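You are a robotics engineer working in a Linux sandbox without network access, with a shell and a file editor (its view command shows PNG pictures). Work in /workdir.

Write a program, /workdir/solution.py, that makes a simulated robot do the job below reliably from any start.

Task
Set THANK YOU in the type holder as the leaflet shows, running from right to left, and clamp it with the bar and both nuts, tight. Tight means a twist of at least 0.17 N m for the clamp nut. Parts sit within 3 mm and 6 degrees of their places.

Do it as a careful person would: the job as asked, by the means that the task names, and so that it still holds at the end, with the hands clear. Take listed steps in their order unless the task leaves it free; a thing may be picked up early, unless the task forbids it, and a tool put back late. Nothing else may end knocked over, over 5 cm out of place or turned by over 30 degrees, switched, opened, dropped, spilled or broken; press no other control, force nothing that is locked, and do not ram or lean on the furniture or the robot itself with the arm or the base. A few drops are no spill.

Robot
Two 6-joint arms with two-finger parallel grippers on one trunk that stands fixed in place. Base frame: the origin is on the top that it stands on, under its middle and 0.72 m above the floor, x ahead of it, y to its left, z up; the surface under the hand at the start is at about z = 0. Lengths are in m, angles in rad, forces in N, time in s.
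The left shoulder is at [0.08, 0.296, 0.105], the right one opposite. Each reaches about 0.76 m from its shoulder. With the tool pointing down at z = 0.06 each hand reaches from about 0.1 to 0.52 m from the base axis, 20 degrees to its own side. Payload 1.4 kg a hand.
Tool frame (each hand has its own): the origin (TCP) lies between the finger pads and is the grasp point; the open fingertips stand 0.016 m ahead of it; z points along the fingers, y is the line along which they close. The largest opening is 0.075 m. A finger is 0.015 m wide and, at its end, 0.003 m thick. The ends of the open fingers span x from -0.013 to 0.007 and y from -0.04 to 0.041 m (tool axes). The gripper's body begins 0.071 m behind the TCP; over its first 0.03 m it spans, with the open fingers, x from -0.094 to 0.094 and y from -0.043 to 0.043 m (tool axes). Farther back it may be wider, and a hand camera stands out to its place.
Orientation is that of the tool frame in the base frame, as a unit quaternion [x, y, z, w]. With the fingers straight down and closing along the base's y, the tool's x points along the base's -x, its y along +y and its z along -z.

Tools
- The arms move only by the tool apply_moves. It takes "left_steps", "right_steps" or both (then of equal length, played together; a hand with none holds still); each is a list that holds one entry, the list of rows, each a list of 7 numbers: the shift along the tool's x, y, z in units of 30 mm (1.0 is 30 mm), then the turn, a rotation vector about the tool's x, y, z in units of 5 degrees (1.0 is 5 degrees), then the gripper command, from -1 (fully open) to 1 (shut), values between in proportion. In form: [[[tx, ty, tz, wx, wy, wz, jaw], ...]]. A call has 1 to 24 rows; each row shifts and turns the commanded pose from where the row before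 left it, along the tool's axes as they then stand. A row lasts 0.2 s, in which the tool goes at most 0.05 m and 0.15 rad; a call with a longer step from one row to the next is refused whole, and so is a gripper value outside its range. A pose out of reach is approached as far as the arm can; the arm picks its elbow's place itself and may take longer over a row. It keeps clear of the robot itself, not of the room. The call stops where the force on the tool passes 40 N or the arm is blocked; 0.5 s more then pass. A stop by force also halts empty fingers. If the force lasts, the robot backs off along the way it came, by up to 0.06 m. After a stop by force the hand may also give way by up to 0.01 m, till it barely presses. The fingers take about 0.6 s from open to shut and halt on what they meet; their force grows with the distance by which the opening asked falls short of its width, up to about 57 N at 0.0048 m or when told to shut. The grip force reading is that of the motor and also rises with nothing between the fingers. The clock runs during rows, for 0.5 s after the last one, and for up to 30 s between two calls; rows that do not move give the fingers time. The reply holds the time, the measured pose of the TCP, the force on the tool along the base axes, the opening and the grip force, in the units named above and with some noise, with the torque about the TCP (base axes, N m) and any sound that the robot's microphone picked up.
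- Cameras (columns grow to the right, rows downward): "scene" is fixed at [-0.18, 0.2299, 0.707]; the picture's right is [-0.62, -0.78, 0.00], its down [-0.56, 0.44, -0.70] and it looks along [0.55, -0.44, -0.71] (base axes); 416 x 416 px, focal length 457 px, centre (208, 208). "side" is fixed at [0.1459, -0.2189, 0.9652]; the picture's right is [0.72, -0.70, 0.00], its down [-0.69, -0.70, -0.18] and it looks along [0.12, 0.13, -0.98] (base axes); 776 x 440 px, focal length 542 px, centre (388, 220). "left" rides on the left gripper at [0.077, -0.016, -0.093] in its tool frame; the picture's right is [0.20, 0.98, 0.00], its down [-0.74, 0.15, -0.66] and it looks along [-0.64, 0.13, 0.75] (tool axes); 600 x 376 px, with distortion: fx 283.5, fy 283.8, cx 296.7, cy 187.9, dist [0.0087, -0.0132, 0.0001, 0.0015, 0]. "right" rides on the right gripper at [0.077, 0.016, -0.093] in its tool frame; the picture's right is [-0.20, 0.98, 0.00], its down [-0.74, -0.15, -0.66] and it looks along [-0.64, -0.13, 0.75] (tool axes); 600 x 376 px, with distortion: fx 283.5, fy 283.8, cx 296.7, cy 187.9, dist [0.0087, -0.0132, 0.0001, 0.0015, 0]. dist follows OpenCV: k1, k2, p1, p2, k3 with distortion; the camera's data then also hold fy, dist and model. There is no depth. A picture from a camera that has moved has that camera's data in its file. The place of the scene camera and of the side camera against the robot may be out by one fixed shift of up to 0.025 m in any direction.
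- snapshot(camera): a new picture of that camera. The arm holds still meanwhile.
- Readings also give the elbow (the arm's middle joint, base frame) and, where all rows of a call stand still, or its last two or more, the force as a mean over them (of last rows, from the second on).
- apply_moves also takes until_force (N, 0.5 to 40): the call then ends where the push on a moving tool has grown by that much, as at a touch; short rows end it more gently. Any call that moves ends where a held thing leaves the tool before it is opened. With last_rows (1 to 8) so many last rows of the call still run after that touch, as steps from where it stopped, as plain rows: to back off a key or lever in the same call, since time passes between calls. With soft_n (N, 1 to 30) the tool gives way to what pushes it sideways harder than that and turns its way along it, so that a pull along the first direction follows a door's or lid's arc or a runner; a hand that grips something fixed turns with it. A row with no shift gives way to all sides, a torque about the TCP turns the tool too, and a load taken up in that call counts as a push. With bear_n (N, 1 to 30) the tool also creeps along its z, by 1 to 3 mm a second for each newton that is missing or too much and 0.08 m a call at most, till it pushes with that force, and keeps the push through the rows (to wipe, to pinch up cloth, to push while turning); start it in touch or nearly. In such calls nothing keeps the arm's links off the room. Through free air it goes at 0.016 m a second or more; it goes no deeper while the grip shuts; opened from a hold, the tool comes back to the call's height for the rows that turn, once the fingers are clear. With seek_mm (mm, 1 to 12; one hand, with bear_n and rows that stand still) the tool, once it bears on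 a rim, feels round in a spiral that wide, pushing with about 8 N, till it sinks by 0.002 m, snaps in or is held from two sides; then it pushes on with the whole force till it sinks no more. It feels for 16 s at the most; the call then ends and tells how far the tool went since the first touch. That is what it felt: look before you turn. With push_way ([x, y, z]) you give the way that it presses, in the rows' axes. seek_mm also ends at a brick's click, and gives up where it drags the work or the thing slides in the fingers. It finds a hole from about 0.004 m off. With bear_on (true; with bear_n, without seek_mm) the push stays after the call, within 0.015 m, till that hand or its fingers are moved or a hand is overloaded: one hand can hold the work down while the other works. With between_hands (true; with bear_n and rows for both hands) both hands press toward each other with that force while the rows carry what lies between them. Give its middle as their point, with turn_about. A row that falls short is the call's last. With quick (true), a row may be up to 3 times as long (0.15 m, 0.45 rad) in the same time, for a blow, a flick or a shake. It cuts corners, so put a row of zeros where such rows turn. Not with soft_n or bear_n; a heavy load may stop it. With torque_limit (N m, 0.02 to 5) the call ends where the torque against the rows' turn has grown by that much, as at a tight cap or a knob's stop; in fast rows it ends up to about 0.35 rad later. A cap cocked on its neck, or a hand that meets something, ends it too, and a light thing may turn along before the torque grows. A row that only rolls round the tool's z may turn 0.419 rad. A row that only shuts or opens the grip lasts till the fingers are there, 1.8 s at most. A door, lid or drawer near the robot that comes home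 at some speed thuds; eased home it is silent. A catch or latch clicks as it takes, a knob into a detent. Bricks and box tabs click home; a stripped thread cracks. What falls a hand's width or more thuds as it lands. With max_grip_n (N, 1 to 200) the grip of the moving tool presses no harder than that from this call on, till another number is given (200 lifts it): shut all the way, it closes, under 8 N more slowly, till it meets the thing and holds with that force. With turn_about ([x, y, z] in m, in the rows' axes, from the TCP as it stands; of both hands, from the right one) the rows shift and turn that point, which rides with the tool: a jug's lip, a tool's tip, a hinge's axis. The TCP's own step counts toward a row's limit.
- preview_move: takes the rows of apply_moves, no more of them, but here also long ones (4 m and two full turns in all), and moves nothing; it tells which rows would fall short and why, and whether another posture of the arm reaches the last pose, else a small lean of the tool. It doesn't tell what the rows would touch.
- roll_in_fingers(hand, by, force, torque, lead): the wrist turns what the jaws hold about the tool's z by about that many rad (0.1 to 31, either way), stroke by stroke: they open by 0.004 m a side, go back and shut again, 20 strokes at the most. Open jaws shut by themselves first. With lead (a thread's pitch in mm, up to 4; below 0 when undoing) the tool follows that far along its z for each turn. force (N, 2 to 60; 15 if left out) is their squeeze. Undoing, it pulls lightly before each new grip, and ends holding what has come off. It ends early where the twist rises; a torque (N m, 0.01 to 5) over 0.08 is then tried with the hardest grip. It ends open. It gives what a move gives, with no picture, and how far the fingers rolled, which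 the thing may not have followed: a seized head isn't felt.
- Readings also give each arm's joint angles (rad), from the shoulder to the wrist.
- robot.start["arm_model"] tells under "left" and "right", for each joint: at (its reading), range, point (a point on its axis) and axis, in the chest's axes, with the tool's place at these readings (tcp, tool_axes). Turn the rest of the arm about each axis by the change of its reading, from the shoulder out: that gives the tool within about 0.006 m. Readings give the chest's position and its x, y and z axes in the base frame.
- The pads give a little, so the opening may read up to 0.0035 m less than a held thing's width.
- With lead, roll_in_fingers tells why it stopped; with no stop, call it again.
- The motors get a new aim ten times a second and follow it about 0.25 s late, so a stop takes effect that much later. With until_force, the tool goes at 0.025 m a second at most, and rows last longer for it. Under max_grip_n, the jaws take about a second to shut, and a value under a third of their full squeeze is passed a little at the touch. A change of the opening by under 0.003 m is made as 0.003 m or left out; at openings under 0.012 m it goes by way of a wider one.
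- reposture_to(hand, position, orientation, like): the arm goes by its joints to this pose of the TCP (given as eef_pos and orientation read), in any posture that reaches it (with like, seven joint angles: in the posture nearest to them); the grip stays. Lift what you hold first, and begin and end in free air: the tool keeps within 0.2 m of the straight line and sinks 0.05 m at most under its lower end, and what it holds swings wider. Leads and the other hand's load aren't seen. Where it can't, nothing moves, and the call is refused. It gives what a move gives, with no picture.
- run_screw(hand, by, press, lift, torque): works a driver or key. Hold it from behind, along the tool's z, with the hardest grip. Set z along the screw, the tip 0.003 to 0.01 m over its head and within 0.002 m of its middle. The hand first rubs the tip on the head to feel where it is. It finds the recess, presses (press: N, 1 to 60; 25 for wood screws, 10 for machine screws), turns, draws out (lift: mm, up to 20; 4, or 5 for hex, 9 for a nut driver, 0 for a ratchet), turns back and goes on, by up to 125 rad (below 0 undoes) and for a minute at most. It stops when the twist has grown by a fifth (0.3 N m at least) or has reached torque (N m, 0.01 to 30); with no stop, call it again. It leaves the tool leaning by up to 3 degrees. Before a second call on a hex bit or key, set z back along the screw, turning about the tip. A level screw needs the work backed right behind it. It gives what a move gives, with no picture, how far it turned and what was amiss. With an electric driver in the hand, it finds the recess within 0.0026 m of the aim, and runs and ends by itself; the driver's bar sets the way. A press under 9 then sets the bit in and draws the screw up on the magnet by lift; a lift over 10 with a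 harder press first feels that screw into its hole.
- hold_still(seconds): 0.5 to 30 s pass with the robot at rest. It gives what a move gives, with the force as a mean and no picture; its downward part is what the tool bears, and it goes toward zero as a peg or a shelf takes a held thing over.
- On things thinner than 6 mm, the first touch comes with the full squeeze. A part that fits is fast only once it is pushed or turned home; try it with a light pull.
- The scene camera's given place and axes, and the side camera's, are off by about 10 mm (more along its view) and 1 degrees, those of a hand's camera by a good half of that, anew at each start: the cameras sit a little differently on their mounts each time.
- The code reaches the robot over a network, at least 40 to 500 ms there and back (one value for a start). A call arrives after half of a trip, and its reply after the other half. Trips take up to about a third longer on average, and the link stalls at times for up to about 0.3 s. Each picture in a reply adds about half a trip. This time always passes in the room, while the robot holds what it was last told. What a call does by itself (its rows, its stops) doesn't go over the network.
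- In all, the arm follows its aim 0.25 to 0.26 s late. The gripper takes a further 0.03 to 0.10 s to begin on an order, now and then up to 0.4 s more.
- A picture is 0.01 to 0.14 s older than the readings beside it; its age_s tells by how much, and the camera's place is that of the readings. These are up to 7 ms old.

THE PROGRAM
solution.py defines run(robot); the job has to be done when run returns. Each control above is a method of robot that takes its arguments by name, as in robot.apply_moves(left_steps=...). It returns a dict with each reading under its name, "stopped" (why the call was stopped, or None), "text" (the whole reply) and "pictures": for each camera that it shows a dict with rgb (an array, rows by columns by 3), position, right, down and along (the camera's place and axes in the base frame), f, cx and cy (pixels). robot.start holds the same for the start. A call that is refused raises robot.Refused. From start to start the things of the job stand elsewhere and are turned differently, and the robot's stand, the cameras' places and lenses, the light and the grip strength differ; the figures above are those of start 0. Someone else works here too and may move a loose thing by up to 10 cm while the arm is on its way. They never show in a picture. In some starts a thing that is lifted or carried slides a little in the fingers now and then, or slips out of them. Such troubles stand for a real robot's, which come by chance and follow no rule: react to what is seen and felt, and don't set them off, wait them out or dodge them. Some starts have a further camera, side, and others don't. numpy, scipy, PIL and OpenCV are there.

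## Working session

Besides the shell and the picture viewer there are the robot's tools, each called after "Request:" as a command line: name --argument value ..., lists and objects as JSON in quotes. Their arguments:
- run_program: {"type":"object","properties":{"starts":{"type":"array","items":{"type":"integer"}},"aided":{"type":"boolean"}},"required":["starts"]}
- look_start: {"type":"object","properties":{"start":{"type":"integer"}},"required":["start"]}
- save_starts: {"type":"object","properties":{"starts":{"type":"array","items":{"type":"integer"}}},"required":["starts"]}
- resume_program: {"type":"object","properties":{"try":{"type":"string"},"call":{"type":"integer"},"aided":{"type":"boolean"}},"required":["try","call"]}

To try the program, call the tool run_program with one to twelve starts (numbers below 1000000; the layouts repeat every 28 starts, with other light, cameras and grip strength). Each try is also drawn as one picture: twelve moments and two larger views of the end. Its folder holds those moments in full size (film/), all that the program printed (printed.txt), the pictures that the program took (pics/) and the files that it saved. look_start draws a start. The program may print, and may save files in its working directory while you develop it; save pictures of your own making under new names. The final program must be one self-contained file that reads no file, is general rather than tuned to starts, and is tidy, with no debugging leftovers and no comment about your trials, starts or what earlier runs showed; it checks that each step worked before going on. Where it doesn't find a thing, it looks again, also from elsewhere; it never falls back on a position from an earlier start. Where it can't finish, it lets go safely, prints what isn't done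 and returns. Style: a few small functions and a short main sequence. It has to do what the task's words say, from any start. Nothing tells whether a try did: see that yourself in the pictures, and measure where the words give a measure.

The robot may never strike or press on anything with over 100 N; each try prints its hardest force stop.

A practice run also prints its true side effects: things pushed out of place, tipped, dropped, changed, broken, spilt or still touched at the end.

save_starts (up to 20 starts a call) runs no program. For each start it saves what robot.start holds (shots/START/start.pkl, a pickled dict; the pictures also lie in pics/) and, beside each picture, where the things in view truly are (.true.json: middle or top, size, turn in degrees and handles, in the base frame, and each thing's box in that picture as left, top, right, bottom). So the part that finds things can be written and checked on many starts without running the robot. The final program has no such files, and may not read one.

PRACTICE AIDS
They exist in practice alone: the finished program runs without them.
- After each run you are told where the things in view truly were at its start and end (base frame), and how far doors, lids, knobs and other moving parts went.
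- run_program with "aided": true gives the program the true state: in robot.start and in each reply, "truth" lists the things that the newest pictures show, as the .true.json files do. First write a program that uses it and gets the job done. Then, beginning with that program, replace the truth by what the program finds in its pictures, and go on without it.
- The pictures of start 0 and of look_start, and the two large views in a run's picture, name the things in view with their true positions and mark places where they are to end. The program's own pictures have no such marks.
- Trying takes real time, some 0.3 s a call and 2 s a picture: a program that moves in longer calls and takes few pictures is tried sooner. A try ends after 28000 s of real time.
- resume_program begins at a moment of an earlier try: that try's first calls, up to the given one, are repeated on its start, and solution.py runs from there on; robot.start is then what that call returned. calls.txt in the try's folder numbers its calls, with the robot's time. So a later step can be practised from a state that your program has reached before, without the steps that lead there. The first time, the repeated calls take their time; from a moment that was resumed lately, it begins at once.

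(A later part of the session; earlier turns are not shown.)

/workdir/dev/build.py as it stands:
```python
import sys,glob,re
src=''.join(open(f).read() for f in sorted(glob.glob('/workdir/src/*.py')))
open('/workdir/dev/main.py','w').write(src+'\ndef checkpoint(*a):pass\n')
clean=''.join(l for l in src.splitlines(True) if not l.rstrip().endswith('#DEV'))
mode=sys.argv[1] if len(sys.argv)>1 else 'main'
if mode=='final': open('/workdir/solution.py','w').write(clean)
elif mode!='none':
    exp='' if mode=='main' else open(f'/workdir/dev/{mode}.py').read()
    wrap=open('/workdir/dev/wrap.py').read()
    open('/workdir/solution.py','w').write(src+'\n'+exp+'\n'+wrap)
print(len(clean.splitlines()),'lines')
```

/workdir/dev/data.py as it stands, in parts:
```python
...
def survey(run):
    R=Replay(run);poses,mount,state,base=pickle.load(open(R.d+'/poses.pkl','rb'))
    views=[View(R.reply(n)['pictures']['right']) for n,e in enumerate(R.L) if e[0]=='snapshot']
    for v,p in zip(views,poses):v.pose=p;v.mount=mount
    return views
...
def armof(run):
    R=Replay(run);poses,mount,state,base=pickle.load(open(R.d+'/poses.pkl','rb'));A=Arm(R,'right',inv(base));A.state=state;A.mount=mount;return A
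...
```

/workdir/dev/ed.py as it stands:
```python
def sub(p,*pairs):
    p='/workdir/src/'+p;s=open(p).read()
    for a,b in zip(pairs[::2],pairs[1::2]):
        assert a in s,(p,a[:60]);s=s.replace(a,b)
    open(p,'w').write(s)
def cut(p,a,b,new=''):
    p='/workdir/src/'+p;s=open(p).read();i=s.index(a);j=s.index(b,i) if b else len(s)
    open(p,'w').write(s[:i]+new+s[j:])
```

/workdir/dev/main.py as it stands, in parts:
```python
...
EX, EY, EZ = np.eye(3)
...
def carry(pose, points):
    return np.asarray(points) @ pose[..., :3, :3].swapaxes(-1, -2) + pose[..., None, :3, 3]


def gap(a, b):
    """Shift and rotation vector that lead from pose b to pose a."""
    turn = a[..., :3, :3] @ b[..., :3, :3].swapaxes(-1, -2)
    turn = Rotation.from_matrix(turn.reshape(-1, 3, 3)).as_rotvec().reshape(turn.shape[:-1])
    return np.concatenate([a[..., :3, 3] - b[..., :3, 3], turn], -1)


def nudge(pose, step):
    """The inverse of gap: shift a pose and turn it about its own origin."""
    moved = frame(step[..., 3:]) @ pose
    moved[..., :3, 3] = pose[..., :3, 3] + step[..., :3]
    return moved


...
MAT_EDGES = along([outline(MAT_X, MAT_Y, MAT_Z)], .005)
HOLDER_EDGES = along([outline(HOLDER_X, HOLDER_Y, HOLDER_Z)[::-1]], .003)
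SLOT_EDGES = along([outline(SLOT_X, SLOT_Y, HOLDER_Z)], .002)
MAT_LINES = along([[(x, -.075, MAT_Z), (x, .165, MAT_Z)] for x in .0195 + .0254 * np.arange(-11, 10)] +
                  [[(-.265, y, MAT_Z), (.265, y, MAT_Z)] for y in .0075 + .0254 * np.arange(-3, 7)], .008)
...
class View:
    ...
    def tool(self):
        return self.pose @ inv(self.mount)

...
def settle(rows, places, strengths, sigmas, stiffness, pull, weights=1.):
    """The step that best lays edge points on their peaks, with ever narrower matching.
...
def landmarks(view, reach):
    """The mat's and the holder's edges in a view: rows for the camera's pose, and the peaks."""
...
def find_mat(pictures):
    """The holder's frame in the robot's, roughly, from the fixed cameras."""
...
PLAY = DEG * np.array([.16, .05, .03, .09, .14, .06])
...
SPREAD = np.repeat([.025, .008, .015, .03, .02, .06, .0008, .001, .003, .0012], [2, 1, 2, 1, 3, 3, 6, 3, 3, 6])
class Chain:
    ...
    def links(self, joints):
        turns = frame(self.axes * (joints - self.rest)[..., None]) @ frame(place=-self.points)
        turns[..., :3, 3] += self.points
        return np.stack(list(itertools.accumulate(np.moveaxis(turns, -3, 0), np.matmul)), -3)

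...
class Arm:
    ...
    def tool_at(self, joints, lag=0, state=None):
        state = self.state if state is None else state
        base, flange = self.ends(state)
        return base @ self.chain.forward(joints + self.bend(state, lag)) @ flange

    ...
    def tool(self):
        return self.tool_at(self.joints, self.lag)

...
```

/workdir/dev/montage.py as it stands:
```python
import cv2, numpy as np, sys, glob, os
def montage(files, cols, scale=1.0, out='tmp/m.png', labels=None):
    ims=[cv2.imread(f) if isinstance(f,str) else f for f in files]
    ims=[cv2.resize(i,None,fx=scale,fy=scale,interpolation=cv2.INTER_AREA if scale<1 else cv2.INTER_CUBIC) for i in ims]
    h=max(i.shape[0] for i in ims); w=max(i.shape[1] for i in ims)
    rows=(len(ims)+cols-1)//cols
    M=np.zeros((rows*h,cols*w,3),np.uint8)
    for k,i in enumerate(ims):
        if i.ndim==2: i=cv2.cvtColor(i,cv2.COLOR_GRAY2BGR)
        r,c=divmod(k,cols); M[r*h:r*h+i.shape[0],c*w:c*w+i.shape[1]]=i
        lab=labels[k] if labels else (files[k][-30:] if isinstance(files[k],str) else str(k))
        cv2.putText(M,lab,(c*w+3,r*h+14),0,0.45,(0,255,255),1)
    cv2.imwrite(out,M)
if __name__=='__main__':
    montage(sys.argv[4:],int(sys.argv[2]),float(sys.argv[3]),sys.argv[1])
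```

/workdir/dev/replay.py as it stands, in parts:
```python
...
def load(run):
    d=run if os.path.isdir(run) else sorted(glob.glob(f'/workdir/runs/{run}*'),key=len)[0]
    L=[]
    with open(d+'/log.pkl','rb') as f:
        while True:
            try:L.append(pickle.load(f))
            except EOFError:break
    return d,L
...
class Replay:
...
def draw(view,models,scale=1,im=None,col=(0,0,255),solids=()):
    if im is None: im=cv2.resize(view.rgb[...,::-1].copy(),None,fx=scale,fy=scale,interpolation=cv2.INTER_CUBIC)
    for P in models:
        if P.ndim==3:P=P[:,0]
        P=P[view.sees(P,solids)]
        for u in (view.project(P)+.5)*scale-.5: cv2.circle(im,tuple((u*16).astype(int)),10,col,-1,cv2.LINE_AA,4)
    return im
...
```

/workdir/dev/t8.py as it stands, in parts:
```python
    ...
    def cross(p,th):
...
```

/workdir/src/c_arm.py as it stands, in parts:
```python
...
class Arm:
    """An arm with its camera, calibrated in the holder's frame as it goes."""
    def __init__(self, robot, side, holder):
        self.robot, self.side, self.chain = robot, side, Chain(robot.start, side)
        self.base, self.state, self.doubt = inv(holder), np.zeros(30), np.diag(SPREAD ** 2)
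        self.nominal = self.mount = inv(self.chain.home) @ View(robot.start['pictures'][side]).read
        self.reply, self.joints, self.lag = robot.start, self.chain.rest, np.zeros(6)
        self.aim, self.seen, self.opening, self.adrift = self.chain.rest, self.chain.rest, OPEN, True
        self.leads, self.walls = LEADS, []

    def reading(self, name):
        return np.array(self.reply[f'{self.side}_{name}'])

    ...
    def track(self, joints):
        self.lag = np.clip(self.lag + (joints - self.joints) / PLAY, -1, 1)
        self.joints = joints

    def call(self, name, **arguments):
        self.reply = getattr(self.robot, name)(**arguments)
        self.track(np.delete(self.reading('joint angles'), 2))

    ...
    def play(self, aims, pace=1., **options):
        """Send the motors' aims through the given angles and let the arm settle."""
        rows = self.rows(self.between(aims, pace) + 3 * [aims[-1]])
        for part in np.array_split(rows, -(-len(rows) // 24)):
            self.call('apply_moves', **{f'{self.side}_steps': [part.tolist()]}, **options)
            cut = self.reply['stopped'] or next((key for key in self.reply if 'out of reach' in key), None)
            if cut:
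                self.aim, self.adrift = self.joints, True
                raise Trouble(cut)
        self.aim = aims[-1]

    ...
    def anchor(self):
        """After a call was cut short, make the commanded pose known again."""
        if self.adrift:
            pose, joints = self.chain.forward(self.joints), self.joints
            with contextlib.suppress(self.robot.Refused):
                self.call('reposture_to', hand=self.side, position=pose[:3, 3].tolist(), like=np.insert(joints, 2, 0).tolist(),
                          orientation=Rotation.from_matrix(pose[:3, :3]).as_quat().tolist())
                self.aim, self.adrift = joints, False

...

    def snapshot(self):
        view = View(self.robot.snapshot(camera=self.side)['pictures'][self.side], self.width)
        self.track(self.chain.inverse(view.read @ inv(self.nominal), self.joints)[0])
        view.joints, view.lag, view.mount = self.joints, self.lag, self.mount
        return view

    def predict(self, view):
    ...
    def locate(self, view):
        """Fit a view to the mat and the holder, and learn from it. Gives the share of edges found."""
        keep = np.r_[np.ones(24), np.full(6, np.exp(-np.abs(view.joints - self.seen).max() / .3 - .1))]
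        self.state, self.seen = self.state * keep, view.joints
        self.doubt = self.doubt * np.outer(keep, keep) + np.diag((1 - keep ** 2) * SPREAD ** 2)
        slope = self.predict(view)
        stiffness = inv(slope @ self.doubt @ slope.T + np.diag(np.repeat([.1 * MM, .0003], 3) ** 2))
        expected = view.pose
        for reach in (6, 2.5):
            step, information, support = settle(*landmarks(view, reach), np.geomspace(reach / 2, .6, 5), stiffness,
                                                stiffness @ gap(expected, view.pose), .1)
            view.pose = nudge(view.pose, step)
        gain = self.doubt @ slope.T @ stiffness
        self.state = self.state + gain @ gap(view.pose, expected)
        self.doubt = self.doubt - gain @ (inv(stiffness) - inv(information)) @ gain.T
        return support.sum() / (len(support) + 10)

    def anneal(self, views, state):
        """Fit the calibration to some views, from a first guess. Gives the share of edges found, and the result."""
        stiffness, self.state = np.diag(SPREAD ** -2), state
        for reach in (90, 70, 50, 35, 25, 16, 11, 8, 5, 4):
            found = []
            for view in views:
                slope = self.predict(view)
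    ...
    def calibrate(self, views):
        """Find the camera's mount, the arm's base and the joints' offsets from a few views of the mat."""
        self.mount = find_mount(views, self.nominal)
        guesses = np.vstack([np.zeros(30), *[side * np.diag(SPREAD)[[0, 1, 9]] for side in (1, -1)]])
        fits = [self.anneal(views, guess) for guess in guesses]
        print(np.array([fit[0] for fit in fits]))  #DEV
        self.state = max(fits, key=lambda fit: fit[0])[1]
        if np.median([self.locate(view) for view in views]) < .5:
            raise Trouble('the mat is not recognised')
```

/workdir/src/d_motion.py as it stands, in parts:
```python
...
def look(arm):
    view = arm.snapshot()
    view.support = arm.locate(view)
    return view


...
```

Request:
run_program --starts '[8,17,18,19,20,21,22,25,39]'

```text
start 8: the program ran to its end; ended at 128 s after 67 calls; force stops 0; side effects: none; picture: runs/028_start8/film.png
truly, at the start (base frame, m): type holder middle [0.311, -0.113, 0.025], turned -45.0 degrees; blank spacer middle [0.101, -0.129, 0.01], turned -128.0 degrees; letter t type middle [0.506, -0.257, 0.02], turned 37.0 degrees; letter h type middle [0.203, 0.019, 0.02], turned -45.0 degrees; letter a type middle [0.39, -0.287, 0.02], turned -30.0 degrees; letter n type middle [0.491, -0.192, 0.02], turned 166.0 degrees; letter k type middle [0.168, 0.055, 0.02], turned -45.0 degrees; blank spacer middle [0.278, 0.205, 0.01], turned 7.0 degrees; letter y type middle [0.437, -0.299, 0.02], turned -45.0 degrees; letter o type middle [0.18, -0.026, 0.02], turned -18.0 degrees; letter u type middle [0.271, 0.047, 0.02], turned 64.0 degrees; blank spacer middle [0.478, -0.325, 0.018], turned -173.0 degrees; clamp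 bar middle [0.439, 0.002, 0.014], turned -52.0 degrees; clamp nut middle [0.279, 0.112, 0.012], turned -45.0 degrees; clamp nut middle [0.535, -0.174, 0.012], turned 77.0 degrees; foil type project board middle [0.343, -0.081, 0.009], turned -45.0 degrees
truly, at the end (base frame, m): type holder middle [0.311, -0.113, 0.025], turned -45.0 degrees; blank spacer middle [0.101, -0.129, 0.01], turned -128.0 degrees; letter t type middle [0.506, -0.257, 0.02], turned 37.0 degrees; letter h type middle [0.203, 0.019, 0.02], turned -45.0 degrees; letter a type middle [0.39, -0.287, 0.02], turned -30.0 degrees; letter n type middle [0.491, -0.192, 0.02], turned 166.0 degrees; letter k type middle [0.168, 0.055, 0.02], turned -45.0 degrees; blank spacer middle [0.278, 0.205, 0.01], turned 7.0 degrees; letter y type middle [0.437, -0.299, 0.02], turned -45.0 degrees; letter o type middle [0.18, -0.026, 0.02], turned -18.0 degrees; letter u type middle [0.271, 0.047, 0.02], turned 64.0 degrees; blank spacer middle [0.478, -0.325, 0.018], turned -173.0 degrees; clamp bar middle [0.439, 0.002, 0.014], turned -52.0 degrees; clamp nut middle [0.279, 0.112, 0.012], turned -45.0 degrees; clamp nut middle [0.535, -0.174, 0.012], turned 77.0 degrees; foil type project board middle [0.343, -0.081, 0.009], turned -45.0 degrees
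real 93 cpu 7 | [67] 22 [0.58 0.59 0.61 0.65] 276

start 17: the program ran to its end; ended at 100 s after 63 calls; force stops 0; side effects: none; picture: runs/028_start17/film.png
truly, at the start (base frame, m): type holder middle [0.295, -0.095, 0.025], turned -45.0 degrees; blank spacer middle [0.109, 0.03, 0.018], turned -45.0 degrees; letter t type middle [0.573, -0.242, 0.012], turned 97.0 degrees; letter h type middle [0.187, 0.037, 0.02], turned -45.0 degrees; letter a type middle [0.389, -0.226, 0.02], turned 52.0 degrees; letter n type middle [0.48, -0.197, 0.02], turned -25.0 degrees; letter k type middle [0.152, 0.073, 0.02], turned -45.0 degrees; blank spacer middle [0.194, 0.115, 0.018], turned -45.0 degrees; letter y type middle [0.421, -0.28, 0.02], turned -45.0 degrees; letter o type middle [0.148, -0.031, 0.02], turned -155.0 degrees; letter u type middle [0.276, 0.047, 0.02], turned 47.0 degrees; blank spacer middle [0.54, -0.203, 0.018], turned -112.0 degrees; clamp bar middle [0.418, 0.057, 0.006], turned -47.0 degrees; clamp nut middle [0.263, 0.131, 0.012], turned -45.0 degrees; clamp nut middle [0.521, -0.126, 0.012], turned -45.0 degrees; foil type project board middle [0.327, -0.063, 0.009], turned -45.0 degrees
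truly, at the end (base frame, m): type holder middle [0.295, -0.095, 0.025], turned -45.0 degrees; blank spacer middle [0.109, 0.03, 0.018], turned -45.0 degrees; letter t type middle [0.573, -0.242, 0.012], turned 97.0 degrees; letter h type middle [0.187, 0.037, 0.02], turned -45.0 degrees; letter a type middle [0.389, -0.226, 0.02], turned 52.0 degrees; letter n type middle [0.48, -0.197, 0.02], turned -25.0 degrees; letter k type middle [0.152, 0.073, 0.02], turned -45.0 degrees; blank spacer middle [0.194, 0.115, 0.018], turned -45.0 degrees; letter y type middle [0.421, -0.28, 0.02], turned -45.0 degrees; letter o type middle [0.148, -0.031, 0.02], turned -155.0 degrees; letter u type middle [0.276, 0.047, 0.02], turned 47.0 degrees; blank spacer middle [0.54, -0.203, 0.018], turned -112.0 degrees; clamp bar middle [0.418, 0.057, 0.006], turned -47.0 degrees; clamp nut middle [0.263, 0.131, 0.012], turned -45.0 degrees; clamp nut middle [0.521, -0.126, 0.012], turned -45.0 degrees; foil type project board middle [0.327, -0.063, 0.009], turned -45.0 degrees
real 86 cpu 8 | [63] 21 [0.11 0.36 0.67 0.68] 276

start 18: the program ran to its end; ended at 113 s after 67 calls; force stops 0; side effects: none; picture: runs/028_start18/film.png
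truly, at the start (base frame, m): type holder middle [0.311, -0.113, 0.025], turned -45.0 degrees; blank spacer middle [0.1, -0.17, 0.01], turned 122.0 degrees; letter t type middle [0.504, -0.265, 0.02], turned -9.0 degrees; letter h type middle [0.203, 0.019, 0.02], turned -45.0 degrees; letter a type middle [0.453, -0.284, 0.02], turned -45.0 degrees; letter n type middle [0.501, -0.21, 0.02], turned -45.0 degrees; letter k type middle [0.168, 0.055, 0.02], turned -45.0 degrees; blank spacer middle [0.21, 0.097, 0.018], turned -45.0 degrees; letter y type middle [0.463, -0.332, 0.02], turned 180.0 degrees; letter o type middle [0.191, -0.03, 0.02], turned -39.0 degrees; letter u type middle [0.282, 0.061, 0.02], turned -90.0 degrees; blank spacer middle [0.581, -0.181, 0.018], turned -81.0 degrees; clamp bar middle [0.396, -0.028, 0.024], turned -45.0 degrees; clamp nut middle [0.294, 0.164, 0.004], turned -46.0 degrees; clamp nut middle [0.523, -0.061, 0.004], turned 72.0 degrees; foil type project board middle [0.343, -0.081, 0.009], turned -45.0 degrees
truly, at the end (base frame, m): type holder middle [0.311, -0.113, 0.025], turned -45.0 degrees; blank spacer middle [0.1, -0.17, 0.01], turned 122.0 degrees; letter t type middle [0.504, -0.265, 0.02], turned -9.0 degrees; letter h type middle [0.203, 0.019, 0.02], turned -45.0 degrees; letter a type middle [0.453, -0.284, 0.02], turned -45.0 degrees; letter n type middle [0.501, -0.21, 0.02], turned -45.0 degrees; letter k type middle [0.168, 0.055, 0.02], turned -45.0 degrees; blank spacer middle [0.21, 0.097, 0.018], turned -45.0 degrees; letter y type middle [0.463, -0.332, 0.02], turned 180.0 degrees; letter o type middle [0.191, -0.03, 0.02], turned -39.0 degrees; letter u type middle [0.282, 0.061, 0.02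], turned -90.0 degrees; blank spacer middle [0.581, -0.181, 0.018], turned -81.0 degrees; clamp bar middle [0.396, -0.028, 0.024], turned -45.0 degrees; clamp nut middle [0.294, 0.164, 0.004], turned -46.0 degrees; clamp nut middle [0.523, -0.061, 0.004], turned 72.0 degrees; foil type project board middle [0.343, -0.081, 0.009], turned -45.0 degrees
real 94 cpu 8 | [67] 22 [0.6  0.62 0.63 0.65] 274

start 19: the program ran to its end; ended at 106 s after 66 calls; force stops 0; side effects: none; picture: runs/028_start19/film.png
truly, at the start (base frame, m): type holder middle [0.311, -0.113, 0.025], turned -45.0 degrees; blank spacer middle [0.084, -0.112, 0.01], turned 124.0 degrees; letter t type middle [0.513, -0.232, 0.02], turned -126.0 degrees; letter h type middle [0.206, -0.006, 0.02], turned -108.0 degrees; letter a type middle [0.401, -0.263, 0.02], turned -45.0 degrees; letter n type middle [0.434, -0.13, 0.02], turned -94.0 degrees; letter k type middle [0.168, 0.055, 0.02], turned -45.0 degrees; blank spacer middle [0.21, 0.097, 0.018], turned -45.0 degrees; letter y type middle [0.437, -0.299, 0.02], turned -45.0 degrees; letter o type middle [0.161, -0.061, 0.02], turned -112.0 degrees; letter u type middle [0.268, 0.057, 0.02], turned -90.0 degrees; blank spacer middle [0.605, -0.174, 0.018], turned 60.0 degrees; clamp bar middle [0.454, -0.033, 0.018], turned -28.0 degrees; clamp nut middle [0.291, 0.093, 0.012], turned -26.0 degrees; clamp nut middle [0.517, -0.118, 0.012], turned -155.0 degrees; foil type project board middle [0.343, -0.081, 0.009], turned -45.0 degrees
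truly, at the end (base frame, m): type holder middle [0.311, -0.113, 0.025], turned -45.0 degrees; blank spacer middle [0.084, -0.112, 0.01], turned 124.0 degrees; letter t type middle [0.513, -0.232, 0.02], turned -126.0 degrees; letter h type middle [0.206, -0.006, 0.02], turned -108.0 degrees; letter a type middle [0.401, -0.263, 0.02], turned -45.0 degrees; letter n type middle [0.434, -0.13, 0.02], turned -94.0 degrees; letter k type middle [0.168, 0.055, 0.02], turned -45.0 degrees; blank spacer middle [0.21, 0.097, 0.018], turned -45.0 degrees; letter y type middle [0.437, -0.299, 0.02], turned -45.0 degrees; letter o type middle [0.161, -0.061, 0.02], turned -112.0 degrees; letter u type middle [0.268, 0.057, 0.02], turned -90.0 degrees; blank spacer middle [0.605, -0.174, 0.018], turned 60.0 degrees; clamp bar middle [0.454, -0.033, 0.018], turned -28.0 degrees; clamp nut middle [0.291, 0.093, 0.012], turned -26.0 degrees; clamp nut middle [0.517, -0.118, 0.012], turned -155.0 degrees; foil type project board middle [0.343, -0.081, 0.009], turned -45.0 degrees
real 91 cpu 8 | [66] 22 [0.55 0.58 0.6  0.61] 274

start 20: the program ran to its end; ended at 123 s after 66 calls; force stops 0; side effects: none; picture: runs/028_start20/film.png
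truly, at the start (base frame, m): type holder middle [0.311, -0.113, 0.025], turned -45.0 degrees; blank spacer middle [0.14, -0.07, 0.014], turned -52.0 degrees; letter t type middle [0.51, -0.269, 0.02], turned -94.0 degrees; letter h type middle [0.203, 0.019, 0.02], turned -45.0 degrees; letter a type middle [0.401, -0.263, 0.02], turned -45.0 degrees; letter n type middle [0.439, -0.142, 0.02], turned 68.0 degrees; letter k type middle [0.168, 0.055, 0.02], turned -45.0 degrees; blank spacer middle [0.21, 0.097, 0.018], turned -45.0 degrees; letter y type middle [0.437, -0.299, 0.02], turned -45.0 degrees; letter o type middle [0.161, -0.023, 0.02], turned -45.0 degrees; letter u type middle [0.246, 0.062, 0.02], turned -45.0 degrees; blank spacer middle [0.566, -0.176, 0.018], turned 135.0 degrees; clamp bar middle [0.449, -0.016, 0.018], turned -60.0 degrees; clamp nut middle [0.279, 0.112, 0.012], turned -45.0 degrees; clamp nut middle [0.52, -0.122, 0.012], turned 19.0 degrees; foil type project board middle [0.343, -0.081, 0.009], turned -45.0 degrees
truly, at the end (base frame, m): type holder middle [0.311, -0.113, 0.025], turned -45.0 degrees; blank spacer middle [0.14, -0.07, 0.014], turned -52.0 degrees; letter t type middle [0.51, -0.269, 0.02], turned -94.0 degrees; letter h type middle [0.203, 0.019, 0.02], turned -45.0 degrees; letter a type middle [0.401, -0.263, 0.02], turned -45.0 degrees; letter n type middle [0.439, -0.142, 0.02], turned 68.0 degrees; letter k type middle [0.168, 0.055, 0.02], turned -45.0 degrees; blank spacer middle [0.21, 0.097, 0.018], turned -45.0 degrees; letter y type middle [0.437, -0.299, 0.02], turned -45.0 degrees; letter o type middle [0.161, -0.023, 0.02], turned -45.0 degrees; letter u type middle [0.246, 0.062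, 0.02], turned -45.0 degrees; blank spacer middle [0.566, -0.176, 0.018], turned 135.0 degrees; clamp bar middle [0.449, -0.016, 0.018], turned -60.0 degrees; clamp nut middle [0.279, 0.112, 0.012], turned -45.0 degrees; clamp nut middle [0.52, -0.122, 0.012], turned 19.0 degrees; foil type project board middle [0.343, -0.081, 0.009], turned -45.0 degrees
real 95 cpu 7 | [66] 22 [0.63 0.67 0.67 0.69] 274

start 21: the program ran to its end; ended at 122 s after 68 calls; force stops 0; side effects: none; picture: runs/028_start21/film.png
truly, at the start (base frame, m): type holder middle [0.311, -0.113, 0.025], turned -45.0 degrees; blank spacer middle [0.16, -0.099, 0.005], turned -161.0 degrees; letter t type middle [0.527, -0.246, 0.02], turned -106.0 degrees; letter h type middle [0.203, 0.019, 0.02], turned -45.0 degrees; letter a type middle [0.401, -0.263, 0.02], turned -45.0 degrees; letter n type middle [0.486, -0.179, 0.02], turned -45.0 degrees; letter k type middle [0.168, 0.055, 0.02], turned -45.0 degrees; blank spacer middle [0.21, 0.097, 0.018], turned -45.0 degrees; letter y type middle [0.437, -0.299, 0.02], turned -45.0 degrees; letter o type middle [0.161, -0.023, 0.02], turned -45.0 degrees; letter u type middle [0.246, 0.062, 0.02], turned -45.0 degrees; blank spacer middle [0.635, -0.185, 0.01], turned 58.0 degrees; clamp bar middle [0.396, -0.028, 0.024], turned -45.0 degrees; clamp nut middle [0.313, 0.149, 0.004], turned 90.0 degrees; clamp nut middle [0.576, -0.128, 0.009], turned 33.0 degrees; foil type project board middle [0.343, -0.081, 0.009], turned -45.0 degrees
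truly, at the end (base frame, m): type holder middle [0.311, -0.113, 0.025], turned -45.0 degrees; blank spacer middle [0.16, -0.099, 0.005], turned -161.0 degrees; letter t type middle [0.527, -0.246, 0.02], turned -106.0 degrees; letter h type middle [0.203, 0.019, 0.02], turned -45.0 degrees; letter a type middle [0.401, -0.263, 0.02], turned -45.0 degrees; letter n type middle [0.486, -0.179, 0.02], turned -45.0 degrees; letter k type middle [0.168, 0.055, 0.02], turned -45.0 degrees; blank spacer middle [0.21, 0.097, 0.018], turned -45.0 degrees; letter y type middle [0.437, -0.299, 0.02], turned -45.0 degrees; letter o type middle [0.161, -0.023, 0.02], turned -45.0 degrees; letter u type middle [0.246, 0.062, 0.02], turned -45.0 degrees; blank spacer middle [0.635, -0.185, 0.01], turned 58.0 degrees; clamp bar middle [0.396, -0.028, 0.024], turned -45.0 degrees; clamp nut middle [0.313, 0.149, 0.004], turned 90.0 degrees; clamp nut middle [0.576, -0.128, 0.009], turned 33.0 degrees; foil type project board middle [0.343, -0.081, 0.009], turned -45.0 degrees
real 95 cpu 7 | [68] 21 [0.62 0.63 0.64 0.64] 276

start 22: the program ran to its end; ended at 121 s after 64 calls; force stops 0; side effects: none; picture: runs/028_start22/film.png
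truly, at the start (base frame, m): type holder middle [0.311, -0.113, 0.025], turned -45.0 degrees; blank spacer middle [0.095, -0.021, 0.015], turned -62.0 degrees; letter t type middle [0.479, -0.256, 0.02], turned -45.0 degrees; letter h type middle [0.208, -0.013, 0.02], turned 127.0 degrees; letter a type middle [0.401, -0.263, 0.02], turned -45.0 degrees; letter n type middle [0.463, -0.218, 0.02], turned -131.0 degrees; letter k type middle [0.168, 0.055, 0.02], turned -45.0 degrees; blank spacer middle [0.21, 0.097, 0.018], turned -45.0 degrees; letter y type middle [0.437, -0.328, 0.02], turned 171.0 degrees; letter o type middle [0.161, -0.023, 0.02], turned -45.0 degrees; letter u type middle [0.246, 0.062, 0.02], turned -45.0 degrees; blank spacer middle [0.509, -0.281, 0.018], turned -153.0 degrees; clamp bar middle [0.404, 0.002, 0.02], turned -57.0 degrees; clamp nut middle [0.279, 0.112, 0.012], turned -45.0 degrees; clamp nut middle [0.592, -0.133, 0.004], turned 134.0 degrees; foil type project board middle [0.343, -0.081, 0.009], turned -45.0 degrees
truly, at the end (base frame, m): type holder middle [0.311, -0.113, 0.025], turned -45.0 degrees; blank spacer middle [0.095, -0.021, 0.015], turned -62.0 degrees; letter t type middle [0.479, -0.256, 0.02], turned -45.0 degrees; letter h type middle [0.208, -0.013, 0.02], turned 127.0 degrees; letter a type middle [0.401, -0.263, 0.02], turned -45.0 degrees; letter n type middle [0.463, -0.218, 0.02], turned -131.0 degrees; letter k type middle [0.168, 0.055, 0.02], turned -45.0 degrees; blank spacer middle [0.21, 0.097, 0.018], turned -45.0 degrees; letter y type middle [0.437, -0.328, 0.02], turned 171.0 degrees; letter o type middle [0.161, -0.023, 0.02], turned -45.0 degrees; letter u type middle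 [0.246, 0.062, 0.02], turned -45.0 degrees; blank spacer middle [0.509, -0.281, 0.018], turned -153.0 degrees; clamp bar middle [0.404, 0.002, 0.02], turned -57.0 degrees; clamp nut middle [0.279, 0.112, 0.012], turned -45.0 degrees; clamp nut middle [0.592, -0.133, 0.004], turned 134.0 degrees; foil type project board middle [0.343, -0.081, 0.009], turned -45.0 degrees
real 96 cpu 7 | [64] 21 [0.6  0.66 0.68 0.69] 278

start 25: the program ran to its end; ended at 113 s after 66 calls; force stops 0; side effects: none; picture: runs/028_start25/film.png
truly, at the start (base frame, m): type holder middle [0.311, -0.101, 0.025], turned -46.0 degrees; blank spacer middle [0.064, -0.159, 0.01], turned 68.0 degrees; letter t type middle [0.482, -0.33, 0.012], turned 20.0 degrees; letter h type middle [0.199, 0.022, 0.02], turned 36.0 degrees; letter a type middle [0.399, -0.253, 0.02], turned -46.0 degrees; letter n type middle [0.479, -0.191, 0.02], turned 176.0 degrees; letter k type middle [0.169, 0.068, 0.02], turned -46.0 degrees; blank spacer middle [0.212, 0.11, 0.018], turned -46.0 degrees; letter y type middle [0.434, -0.288, 0.02], turned -46.0 degrees; letter o type middle [0.165, -0.044, 0.02], turned -154.0 degrees; letter u type middle [0.293, 0.034, 0.02], turned 50.0 degrees; blank spacer middle [0.612, -0.208, 0.01], turned -23.0 degrees; clamp bar middle [0.397, -0.018, 0.024], turned -46.0 degrees; clamp nut middle [0.281, 0.124, 0.012], turned -46.0 degrees; clamp nut middle [0.527, -0.139, 0.012], turned 6.0 degrees; foil type project board middle [0.343, -0.07, 0.009], turned -46.0 degrees
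truly, at the end (base frame, m): type holder middle [0.311, -0.101, 0.025], turned -46.0 degrees; blank spacer middle [0.064, -0.159, 0.01], turned 68.0 degrees; letter t type middle [0.482, -0.33, 0.012], turned 20.0 degrees; letter h type middle [0.199, 0.022, 0.02], turned 36.0 degrees; letter a type middle [0.399, -0.253, 0.02], turned -46.0 degrees; letter n type middle [0.479, -0.191, 0.02], turned 176.0 degrees; letter k type middle [0.169, 0.068, 0.02], turned -46.0 degrees; blank spacer middle [0.212, 0.11, 0.018], turned -46.0 degrees; letter y type middle [0.434, -0.288, 0.02], turned -46.0 degrees; letter o type middle [0.165, -0.044, 0.02], turned -154.0 degrees; letter u type middle [0.293, 0.034, 0.02], turned 50.0 degrees; blank spacer middle [0.612, -0.208, 0.01], turned -23.0 degrees; clamp bar middle [0.397, -0.018, 0.024], turned -46.0 degrees; clamp nut middle [0.281, 0.124, 0.012], turned -46.0 degrees; clamp nut middle [0.527, -0.139, 0.012], turned 6.0 degrees; foil type project board middle [0.343, -0.07, 0.009], turned -46.0 degrees
real 96 cpu 8 | [66] 22 [0.   0.54 0.56 0.58] 275

start 39: the program ran to its end; ended at 107 s after 65 calls; force stops 0; side effects: none; picture: runs/028_start39/film.png
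truly, at the start (base frame, m): type holder middle [0.311, -0.113, 0.025], turned -45.0 degrees; blank spacer middle [0.181, -0.088, 0.018], turned -109.0 degrees; letter t type middle [0.479, -0.256, 0.02], turned -45.0 degrees; letter h type middle [0.203, 0.019, 0.02], turned -45.0 degrees; letter a type middle [0.401, -0.263, 0.02], turned -45.0 degrees; letter n type middle [0.498, -0.203, 0.02], turned -135.0 degrees; letter k type middle [0.168, 0.055, 0.02], turned -45.0 degrees; blank spacer middle [0.21, 0.097, 0.018], turned -45.0 degrees; letter y type middle [0.437, -0.299, 0.02], turned -45.0 degrees; letter o type middle [0.161, -0.023, 0.02], turned -45.0 degrees; letter u type middle [0.258, 0.041, 0.02], turned 6.0 degrees; blank spacer middle [0.547, -0.193, 0.018], turned -162.0 degrees; clamp bar middle [0.437, -0.012, 0.018], turned -55.0 degrees; clamp nut middle [0.279, 0.112, 0.012], turned -45.0 degrees; clamp nut middle [0.532, -0.07, 0.004], turned -59.0 degrees; foil type project board middle [0.343, -0.081, 0.009], turned -45.0 degrees
truly, at the end (base frame, m): type holder middle [0.311, -0.113, 0.025], turned -45.0 degrees; blank spacer middle [0.181, -0.088, 0.018], turned -109.0 degrees; letter t type middle [0.479, -0.256, 0.02], turned -45.0 degrees; letter h type middle [0.203, 0.019, 0.02], turned -45.0 degrees; letter a type middle [0.401, -0.263, 0.02], turned -45.0 degrees; letter n type middle [0.498, -0.203, 0.02], turned -135.0 degrees; letter k type middle [0.168, 0.055, 0.02], turned -45.0 degrees; blank spacer middle [0.21, 0.097, 0.018], turned -45.0 degrees; letter y type middle [0.437, -0.299, 0.02], turned -45.0 degrees; letter o type middle [0.161, -0.023, 0.02], turned -45.0 degrees; letter u type middle [0.258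, 0.041, 0.02], turned 6.0 degrees; blank spacer middle [0.547, -0.193, 0.018], turned -162.0 degrees; clamp bar middle [0.437, -0.012, 0.018], turned -55.0 degrees; clamp nut middle [0.279, 0.112, 0.012], turned -45.0 degrees; clamp nut middle [0.532, -0.07, 0.004], turned -59.0 degrees; foil type project board middle [0.343, -0.081, 0.009], turned -45.0 degrees
real 87 cpu 8 | [65] 22 [0.   0.08 0.09 0.62] 276
```

```bash
cd /workdir/dev && python3 build.py none >/dev/null; cat > w1.py <<'EOF'
from data import *
ims=[]
for run in ('028_start17','028_start25','028_start39'):
    vs=survey(run)
    for k,v in enumerate(vs):
        rows,pl,st=landmarks(v,2.5);s=(np.minimum(st,1)*np.exp(-.5*(pl/.6)**2)).max(-1) if len(pl) else np.zeros(0)
        if s.sum()/(len(s)+10)<.4:print(run,k,len(s),s.mean() if len(s) else 0,v.tool[:3,3]*1000);ims.append(draw(v,[MAT_EDGES,HOLDER_EDGES,SLOT_EDGES,MAT_LINES]))
montage(ims,3,.8,'../tmp/m.png')
EOF
python3 w1.py
```

```text
028_start17 8 356 0.37086600351063703 [218.83 129.11  96.29]
028_start17 9 574 0.11440115396413583 [ 82.68 196.44 113.09]
028_start25 21 0 0 [-193.45 -218.92  114.3 ]
028_start39 8 360 0.07719773916459831 [242.56 105.21 104.42]
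028_start39 14 295 0.0927095468201826 [-37.88 156.31  88.88]
028_start39 21 0 0 [-189.27 -205.47  106.44]
```

View /workdir/tmp/m.png

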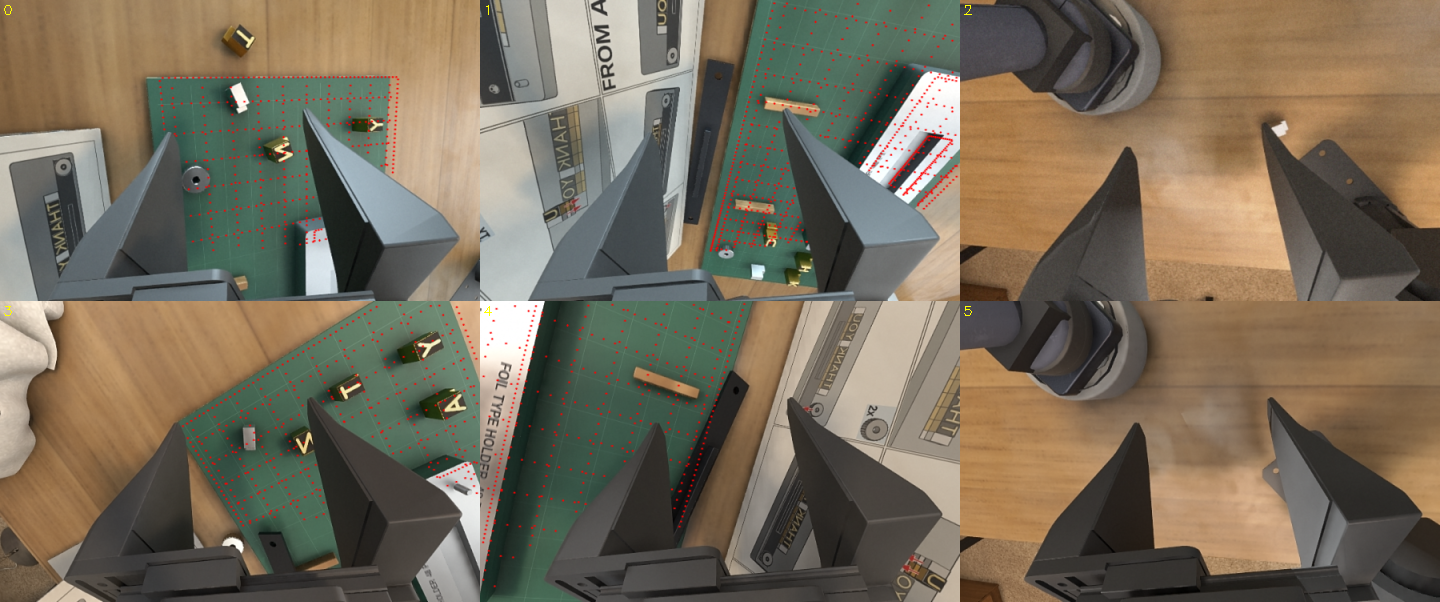

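```bash
cd /workdir/dev && python3 - <<'EOF'
from ed import *
cut('c_arm.py','        expected = view.pose\n','        gain = self.doubt','''        expected = view.pose
        for reaches, trust in (((6, 2.5), 1), ((20, 11, 6, 2.5), .2), ((50, 35, 20, 11, 6, 2.5), .05)):
            view.pose = expected
            for reach in reaches:
                step, information, support = settle(*landmarks(view, reach), np.geomspace(reach / 2, max(.6, reach / 10), 5),
                                                    trust * stiffness, trust * stiffness @ gap(expected, view.pose), .1)
                view.pose = nudge(view.pose, step)
            view.support = support.sum() / (len(support) + 10)
            if view.support > .5:
                break
        else:
            view.pose = expected
            return view
        information += (1 - trust) * stiffness
        view.note = trust, gap(view.pose, expected)  #DEV
''')
sub('c_arm.py','        return support.sum() / (len(support) + 10)\n','        return view\n',
'and learn from it. Gives the share of edges found.','and learn from it if enough of their edges are found.',
'[self.locate(view) for view in views]','[self.locate(view).support for view in views]')
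sub('d_motion.py','''    view = arm.snapshot()
    view.support = arm.locate(view)
    return view
''','''    return arm.locate(arm.snapshot())
''')
EOF
python3 build.py none >/dev/null; cat > w1.py <<'EOF'
from data import *
import io,contextlib
for d in sorted(glob.glob('../runs/*/poses.pkl'))[int(sys.argv[1])::2]:
    if '027_start17' in d:continue
    R=Replay(d[8:-10]);holder=find_mat([R.start['pictures'][n] for n in ('scene','side')]);A=Arm(R,'right',holder);views=[];bad=[];inn=[]
    for n,e in enumerate(R.L):
        if e[0] in('apply_moves','reposture_to') and isinstance(e[2],dict):A.reply=e[2];A.track(np.delete(A.reading('joint angles'),2))
        if e[0]=='snapshot':
            R.n=n-1;views.append(A.snapshot())
            if len(views)==6:
                with contextlib.redirect_stdout(io.StringIO()):A.calibrate(views)
            if len(views)>6:
                v=A.locate(views[-1]);note=getattr(v,'note',None)
                if note:inn.append([np.linalg.norm(note[1][:3])*1000,np.linalg.norm(note[1][3:])*57.3])
                if not note or note[0]<1:bad.append((len(views)-1,round(float(v.support),2),note and (note[0],note[1]*np.repeat([1000,57.3],3))))
    print(d[8:-10],np.median(inn,0),np.max(inn,0),bad)
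    pickle.dump(([v.pose for v in views],A.mount,A.state,A.base),open(d,'wb'))
EOF
python3 w1.py 0 > ../tmp/a.txt & python3 w1.py 1 > ../tmp/b.txt; wait; cat ../tmp/a.txt ../tmp/b.txt
```

```text
011_start0 [1.02 0.24] [2.11 0.33] []
012_start12 [0.55 0.15] [1.83 0.42] []
012_start15 [0.76 0.17] [2.12 0.49] []
012_start26 [0.78 0.23] [6.16 0.92] [(7, 0.79, (0.2, array([-1.73, -4.35, -3.99, -0.77,  0.46, -0.18]))), (8, 0.77, (0.2, array([-0.28,  4.45, -0.77,  0.32,  0.01,  0.16]))), (16, 0.77, (0.2, array([ 1.11, -3.28, -0.33, -0.32, -0.04,  0.2 ])))]
012_start4 [0.8  0.22] [2.85 0.38] []
027_start1 [1.1  0.18] [2.73 0.42] []
027_start14 [0.87 0.16] [1.98 0.4 ] []
027_start6 [0.91 0.18] [2.61 0.31] []
028_start17 [2.09 0.37] [6.84 1.09] [(8, 0.75, (0.05, array([-0.36, -5.98, -2.89, -0.69,  0.81, -0.25]))), (9, 0.53, (0.2, array([ 0.56, -6.13, -3.  , -0.61, -0.06, -0.35]))), (12, 0.74, (0.2, array([-2.62, -3.13,  1.79, -0.38,  0.08,  0.26]))), (13, 0.67, (0.2, array([-5.1 , -2.22,  0.03, -0.66,  0.05,  0.26])))]
028_start19 [0.62 0.14] [2.35 0.34] []
028_start21 [1.04 0.2 ] [3.36 0.35] []
028_start25 [0.9  0.16] [2.04 0.34] [(21, 0.0, None)]
028_start8 [0.81 0.16] [2.14 0.34] []
011_start2 [0.66 0.14] [2.6  0.35] []
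012_start13 [0.74 0.11] [3.08 0.35] []
012_start23 [0.93 0.18] [2.94 0.39] [(9, 0.49, None)]
012_start27 [0.71 0.15] [2.26 0.47] [(10, 0.49, None), (20, 0.49, None)]
012_start5 [0.92 0.17] [1.77 0.38] []
027_start10 [0.8  0.18] [2.13 0.32] []
027_start16 [0.66 0.16] [2.15 0.34] []
027_start3 [0.75 0.17] [1.41 0.29] []
027_start9 [1.04 0.21] [1.79 0.28] []
028_start18 [0.68 0.18] [1.88 0.35] []
028_start20 [0.57 0.15] [1.58 0.26] []
028_start22 [0.88 0.15] [1.84 0.27] []
028_start39 [1.31 0.33] [4.67 0.95] [(8, 0.79, (0.2, array([-2.98, -0.91, -3.48, -0.81,  0.46,  0.19]))), (14, 0.51, (0.2, array([-0.78, -1.01, -2.67, -0.72,  0.1 ,  0.03]))), (21, 0.0, None)]
```

```bash
cd /workdir/dev && cat > w3.py <<'EOF'
from data import *
from scipy.optimize import least_squares
for run in ('028_start17','012_start26','028_start39','028_start20','011_start0','012_start13'):
    R=Replay(run);A=armof(run);poses=np.array(pickle.load(open(R.d+'/poses.pkl','rb'))[0]);Q=[];G=[]
    for n,e in enumerate(R.L):
        if e[0] in('apply_moves','reposture_to') and isinstance(e[2],dict):A.reply=e[2];A.track(np.delete(A.reading('joint angles'),2))
        if e[0]=='snapshot':R.n=n-1;v=A.snapshot();Q.append(v.joints);G.append(v.lag)
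    Q=np.array(Q)[:21];G=np.array(G)[:21];poses=poses[:21]
    L=A.chain.links(Q);hand=carry(L[:,-1]@A.chain.home,[[-.044,0,-.1]])[:,0];ax=(L[...,:3,:3]@A.chain.axes[...,None])[...,0];pt=carry(L,A.chain.points[:,None])[...,0,:]
    tq=(np.cross(hand[:,None]-pt,-EZ)*ax).sum(-1)
    out=[]
    for name,F in (('none',[]),('sag',[tq]),('gain',[Q-Q.mean(0)]),('both',[tq,Q-Q.mean(0)]),('sin',[np.sin(Q),np.cos(Q)]),('sin2',[np.sin(2*Q),np.cos(2*Q)])):
        def res(x):
            q=Q+sum(f*x[24+6*i:30+6*i] for i,f in enumerate(F))
            return np.r_[(gap(A.tool_at(q,G,np.r_[x[:24],np.zeros(6)])@A.mount,poses)/np.repeat([.0005,.0015],3)).ravel(),x[:24]/SPREAD[:24],x[24:]/.05]
        r=least_squares(res,np.r_[A.state[:24],np.zeros(6*len(F))]);e=r.fun[:126].reshape(-1,6)
        out.append(f'{name} {np.sqrt((e[:,:3]**2).sum(1).mean())*.5:.2f}/{np.sqrt((e[:,3:]**2).sum(1).mean())*.0015*57.3:.2f}')
        if name in('sag','gain'):out.append(str((r.x[24:]*1000).round()))
        if name=='none':out.append(str(((PLAY+r.x[12:18])*57.3).round(2)))
    print(run,*out)
EOF
python3 w3.py
```

```text
DIVERGED at 1 snapshot reposture_toTraceback (most recent call last):
  File "/workdir/dev/w3.py", line 7, in <module>
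    if e[0]=='snapshot':R.n=n-1;v=A.snapshot();Q.append(v.joints);G.append(v.lag)
                                  ~~~~~~~~~~^^
  File "/workdir/dev/main.py", line 566, in snapshot
    view = View(self.robot.snapshot(camera=self.side)['pictures'][self.side], self.width)
                ~~~~~~~~~~~~~~~~~~~^^^^^^^^^^^^^^^^^^
  File "/workdir/dev/replay.py", line 32, in call
    if s.L[s.n][0]!=name: print('DIVERGED at',s.n,name,s.L[s.n][0]);raise End()
                                                                    ^^^^^^^^^^^
replay.End
```

```bash
cd /workdir/dev && sed -i 's/R=Replay(run);A=armof(run);/A=armof(run);R=A.robot;/' w3.py && python3 w3.py
```

```text
028_start17 none 1.93/0.35 [0.11 0.05 0.04 0.05 0.17 0.09] sag 1.93/0.32 [ -0.  23. -54. 125.  24.   0.] gain 1.91/0.31 [  2.  -2. -11.  -9.  -3.  -0.] both 1.90/0.30 sin 1.63/0.25 sin2 1.63/0.25
012_start26 none 1.25/0.22 [ 0.14 -0.01 -0.02  0.07  0.17  0.07] sag 1.15/0.20 [ 0. 20.  9. 85. 33. -0.] gain 1.08/0.20 [ -1.   2.  -6. -16.  -3.   0.] both 1.06/0.18 sin 0.96/0.15 sin2 0.99/0.15
028_start39 none 1.21/0.30 [ 0.15 -0.01 -0.12  0.07  0.22  0.1 ] sag 1.17/0.25 [ -0.  33. -40.  52.  43.  -0.] gain 1.12/0.24 [  1.   3.  -7. -11.  -5.   0.] both 1.13/0.23 sin 1.07/0.19 sin2 1.09/0.19
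028_start20 none 0.48/0.13 [0.1  0.04 0.03 0.11 0.15 0.06] sag 0.44/0.10 [-0.  9. 22. 54. 35.  0.] gain 0.45/0.10 [ 1.  1. -2. -7. -3.  0.] both 0.43/0.09 sin 0.44/0.09 sin2 0.43/0.09
011_start0 none 0.79/0.19 [ 0.1   0.06 -0.02  0.08  0.13  0.09] sag 0.72/0.15 [-0. 19. 16. 32. 26. -0.] gain 0.73/0.15 [ 1.  3. -4. -5. -3.  0.] both 0.67/0.14 sin 0.72/0.15 sin2 0.71/0.14
012_start13 none 0.84/0.12 [0.15 0.02 0.01 0.09 0.15 0.06] sag 0.74/0.12 [-0. 13. 29. -9. 19.  0.] gain 0.75/0.11 [-0.  4.  0. -5. -2.  1.] both 0.73/0.11 sin 0.71/0.10 sin2 0.72/0.11
```

```bash
cd /workdir/dev && cat > w3.py <<'EOF'
from data import *
from scipy.optimize import least_squares
for run in ('028_start17',):
    A=armof(run);R=A.robot;poses=np.array(pickle.load(open(R.d+'/poses.pkl','rb'))[0]);Q=[];G=[];D=[];AG=[]
    for n,e in enumerate(R.L):
        if e[0] in('apply_moves','reposture_to') and isinstance(e[2],dict):A.reply=e[2];A.track(np.delete(A.reading('joint angles'),2))
        if e[0]=='snapshot':R.n=n-1;q=A.joints;v=A.snapshot();Q.append(v.joints);G.append(v.lag);D.append((v.joints-q)*57.3);AG.append(v.picture.get('age_s'))
    Q=np.array(Q);G=np.array(G)
    def res(x):return np.r_[(gap(A.tool_at(Q,G,np.r_[x[:24],np.zeros(6)])@A.mount,poses)/np.repeat([.0005,.0015],3)).ravel(),x[:24]/SPREAD[:24]]
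    r=least_squares(res,A.state[:24],loss='soft_l1');e=r.fun[:6*len(Q)].reshape(-1,6)*np.repeat([.5,.0015*57.3],3)
    for k in range(len(Q)):print(k,e[k],(Q[k]*57.3).round(),D[k].round(1),AG[k])
EOF
python3 w3.py
```

```text
0 [-0.27 -0.72  1.11 -0.15  0.01 -0.02] [ 14.  19.  85.  77.  90. -32.] [-0.   0.  -0.1  0.  -0.  -0. ] 0.043
1 [ 0.46 -1.57 -0.13 -0.43  0.1   0.01] [20. 20. 82. 79. 90. 34.] [ 0. -0.  0.  0.  0. -0.] 0.047
2 [ 1.59 -0.43  0.   -0.32 -0.09 -0.2 ] [45. 10. 94. 75. 90. 68.] [-0.  -0.1  0.  -0.   0.   0. ] 0.048
3 [-0.78  0.71  0.06 -0.25 -0.12 -0.04] [65. 10. 95. 75. 90. 18.] [ 0.   0.  -0.1  0.   0.1 -0. ] 0.043
4 [-0.88 -1.13 -1.05 -0.11  0.   -0.05] [ 64.  28.  71.  81.  90. -57.] [ 0.   0.1 -0.1  0.  -0.   0. ] 0.038
5 [-1.61 -0.54  0.61  0.2   0.03  0.12] [ 34.  23.  78.  79.  90. -51.] [ 0.   0.1 -0.2  0.1  0.   0. ] 0.04
6 [-0.33  0.03 -0.82  0.37  0.02  0.08] [ 38.  32.  64.  77.  93. -76.] [ 0.   0.1 -0.2  0.1 -0.   0.1] 0.041
7 [ 0.61 -1.51  0.64  0.22  0.08 -0.18] [ 51.  33.  64.  79.  92. -63.] [ 0.   0.1 -0.1  0.  -0.  -0. ] 0.025
8 [ 0.06  4.78  2.23  0.68 -0.52  0.32] [  32.   48.   54.   79.  123. -113.] [ 0.1  0.1 -0.1  0.1 -0.   0.1] 0.046
9 [-1.75  5.06  2.    0.76  0.23  0.3 ] [  40.   47.   42.   81.   92. -114.] [ 0.1  0.1 -0.2  0.  -0.   0.1] 0.043
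10 [ 0.66  0.26 -0.26  0.03 -0.01 -0.12] [ 77.  40.  52.  83.  93. -76.] [-0.   0.  -0.2  0.   0.   0.1] 0.037
11 [-0.2  -0.04 -0.59  0.15  0.24  0.  ] [ 79.  28.  71.  78.  91. -34.] [ 0.   0.  -0.2  0.   0.1  0. ] 0.046
12 [-0.25  0.6  -0.79 -0.   -0.19 -0.23] [66. 33. 74. 78. 63. 69.] [-0.1  0.   0.  -0.1 -0.  -0. ] 0.024
13 [ 1.62  1.91 -0.09  0.33 -0.06 -0.07] [ 59.  42.  57.  67.  61. 107.] [ 0.  -0.   0.1 -0.  -0.  -0. ] 0.033
14 [-1.18 -0.19  0.3   0.28  0.03  0.13] [ 62.  22.  90.  54.  62. 111.] [-0.  -0.1  0.  -0.   0.  -0. ] 0.051
15 [ 0.09  0.13 -0.26 -0.06  0.11  0.13] [ 63. -20. 122.  76.  86.  30.] [-0.   0.  -0.   0.   0.1 -0. ] 0.023
16 [ 0.14 -0.25 -0.32 -0.05  0.12 -0.05] [ 45.  -3. 118.  77.  69. -30.] [ 0.   0.  -0.  -0.1 -0.   0. ] 0.045
17 [ 0.19  0.29 -0.03 -0.09  0.05  0.03] [ 19. -17. 120.  72.  92. -54.] [ 0.   0.1 -0.  -0.1 -0.   0. ] 0.044
18 [ 0.18  0.08  0.31 -0.27  0.04  0.09] [   1.   13.   93.   66.   92. -113.] [ 0.  -0.  -0.  -0.  -0.1  0.1] 0.03
19 [ 0.38 -0.02  0.27 -0.03 -0.01  0.02] [-11.  10.  96.  68.  93. -85.] [ 0.  -0.  -0.1  0.  -0.1  0.1] 0.026
20 [ 0.18 -0.   -0.42 -0.23  0.07 -0.05] [ 22.  17.  86.  70.  93. -92.] [ 0.  0. -0.  0.  0.  0.] 0.043
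```

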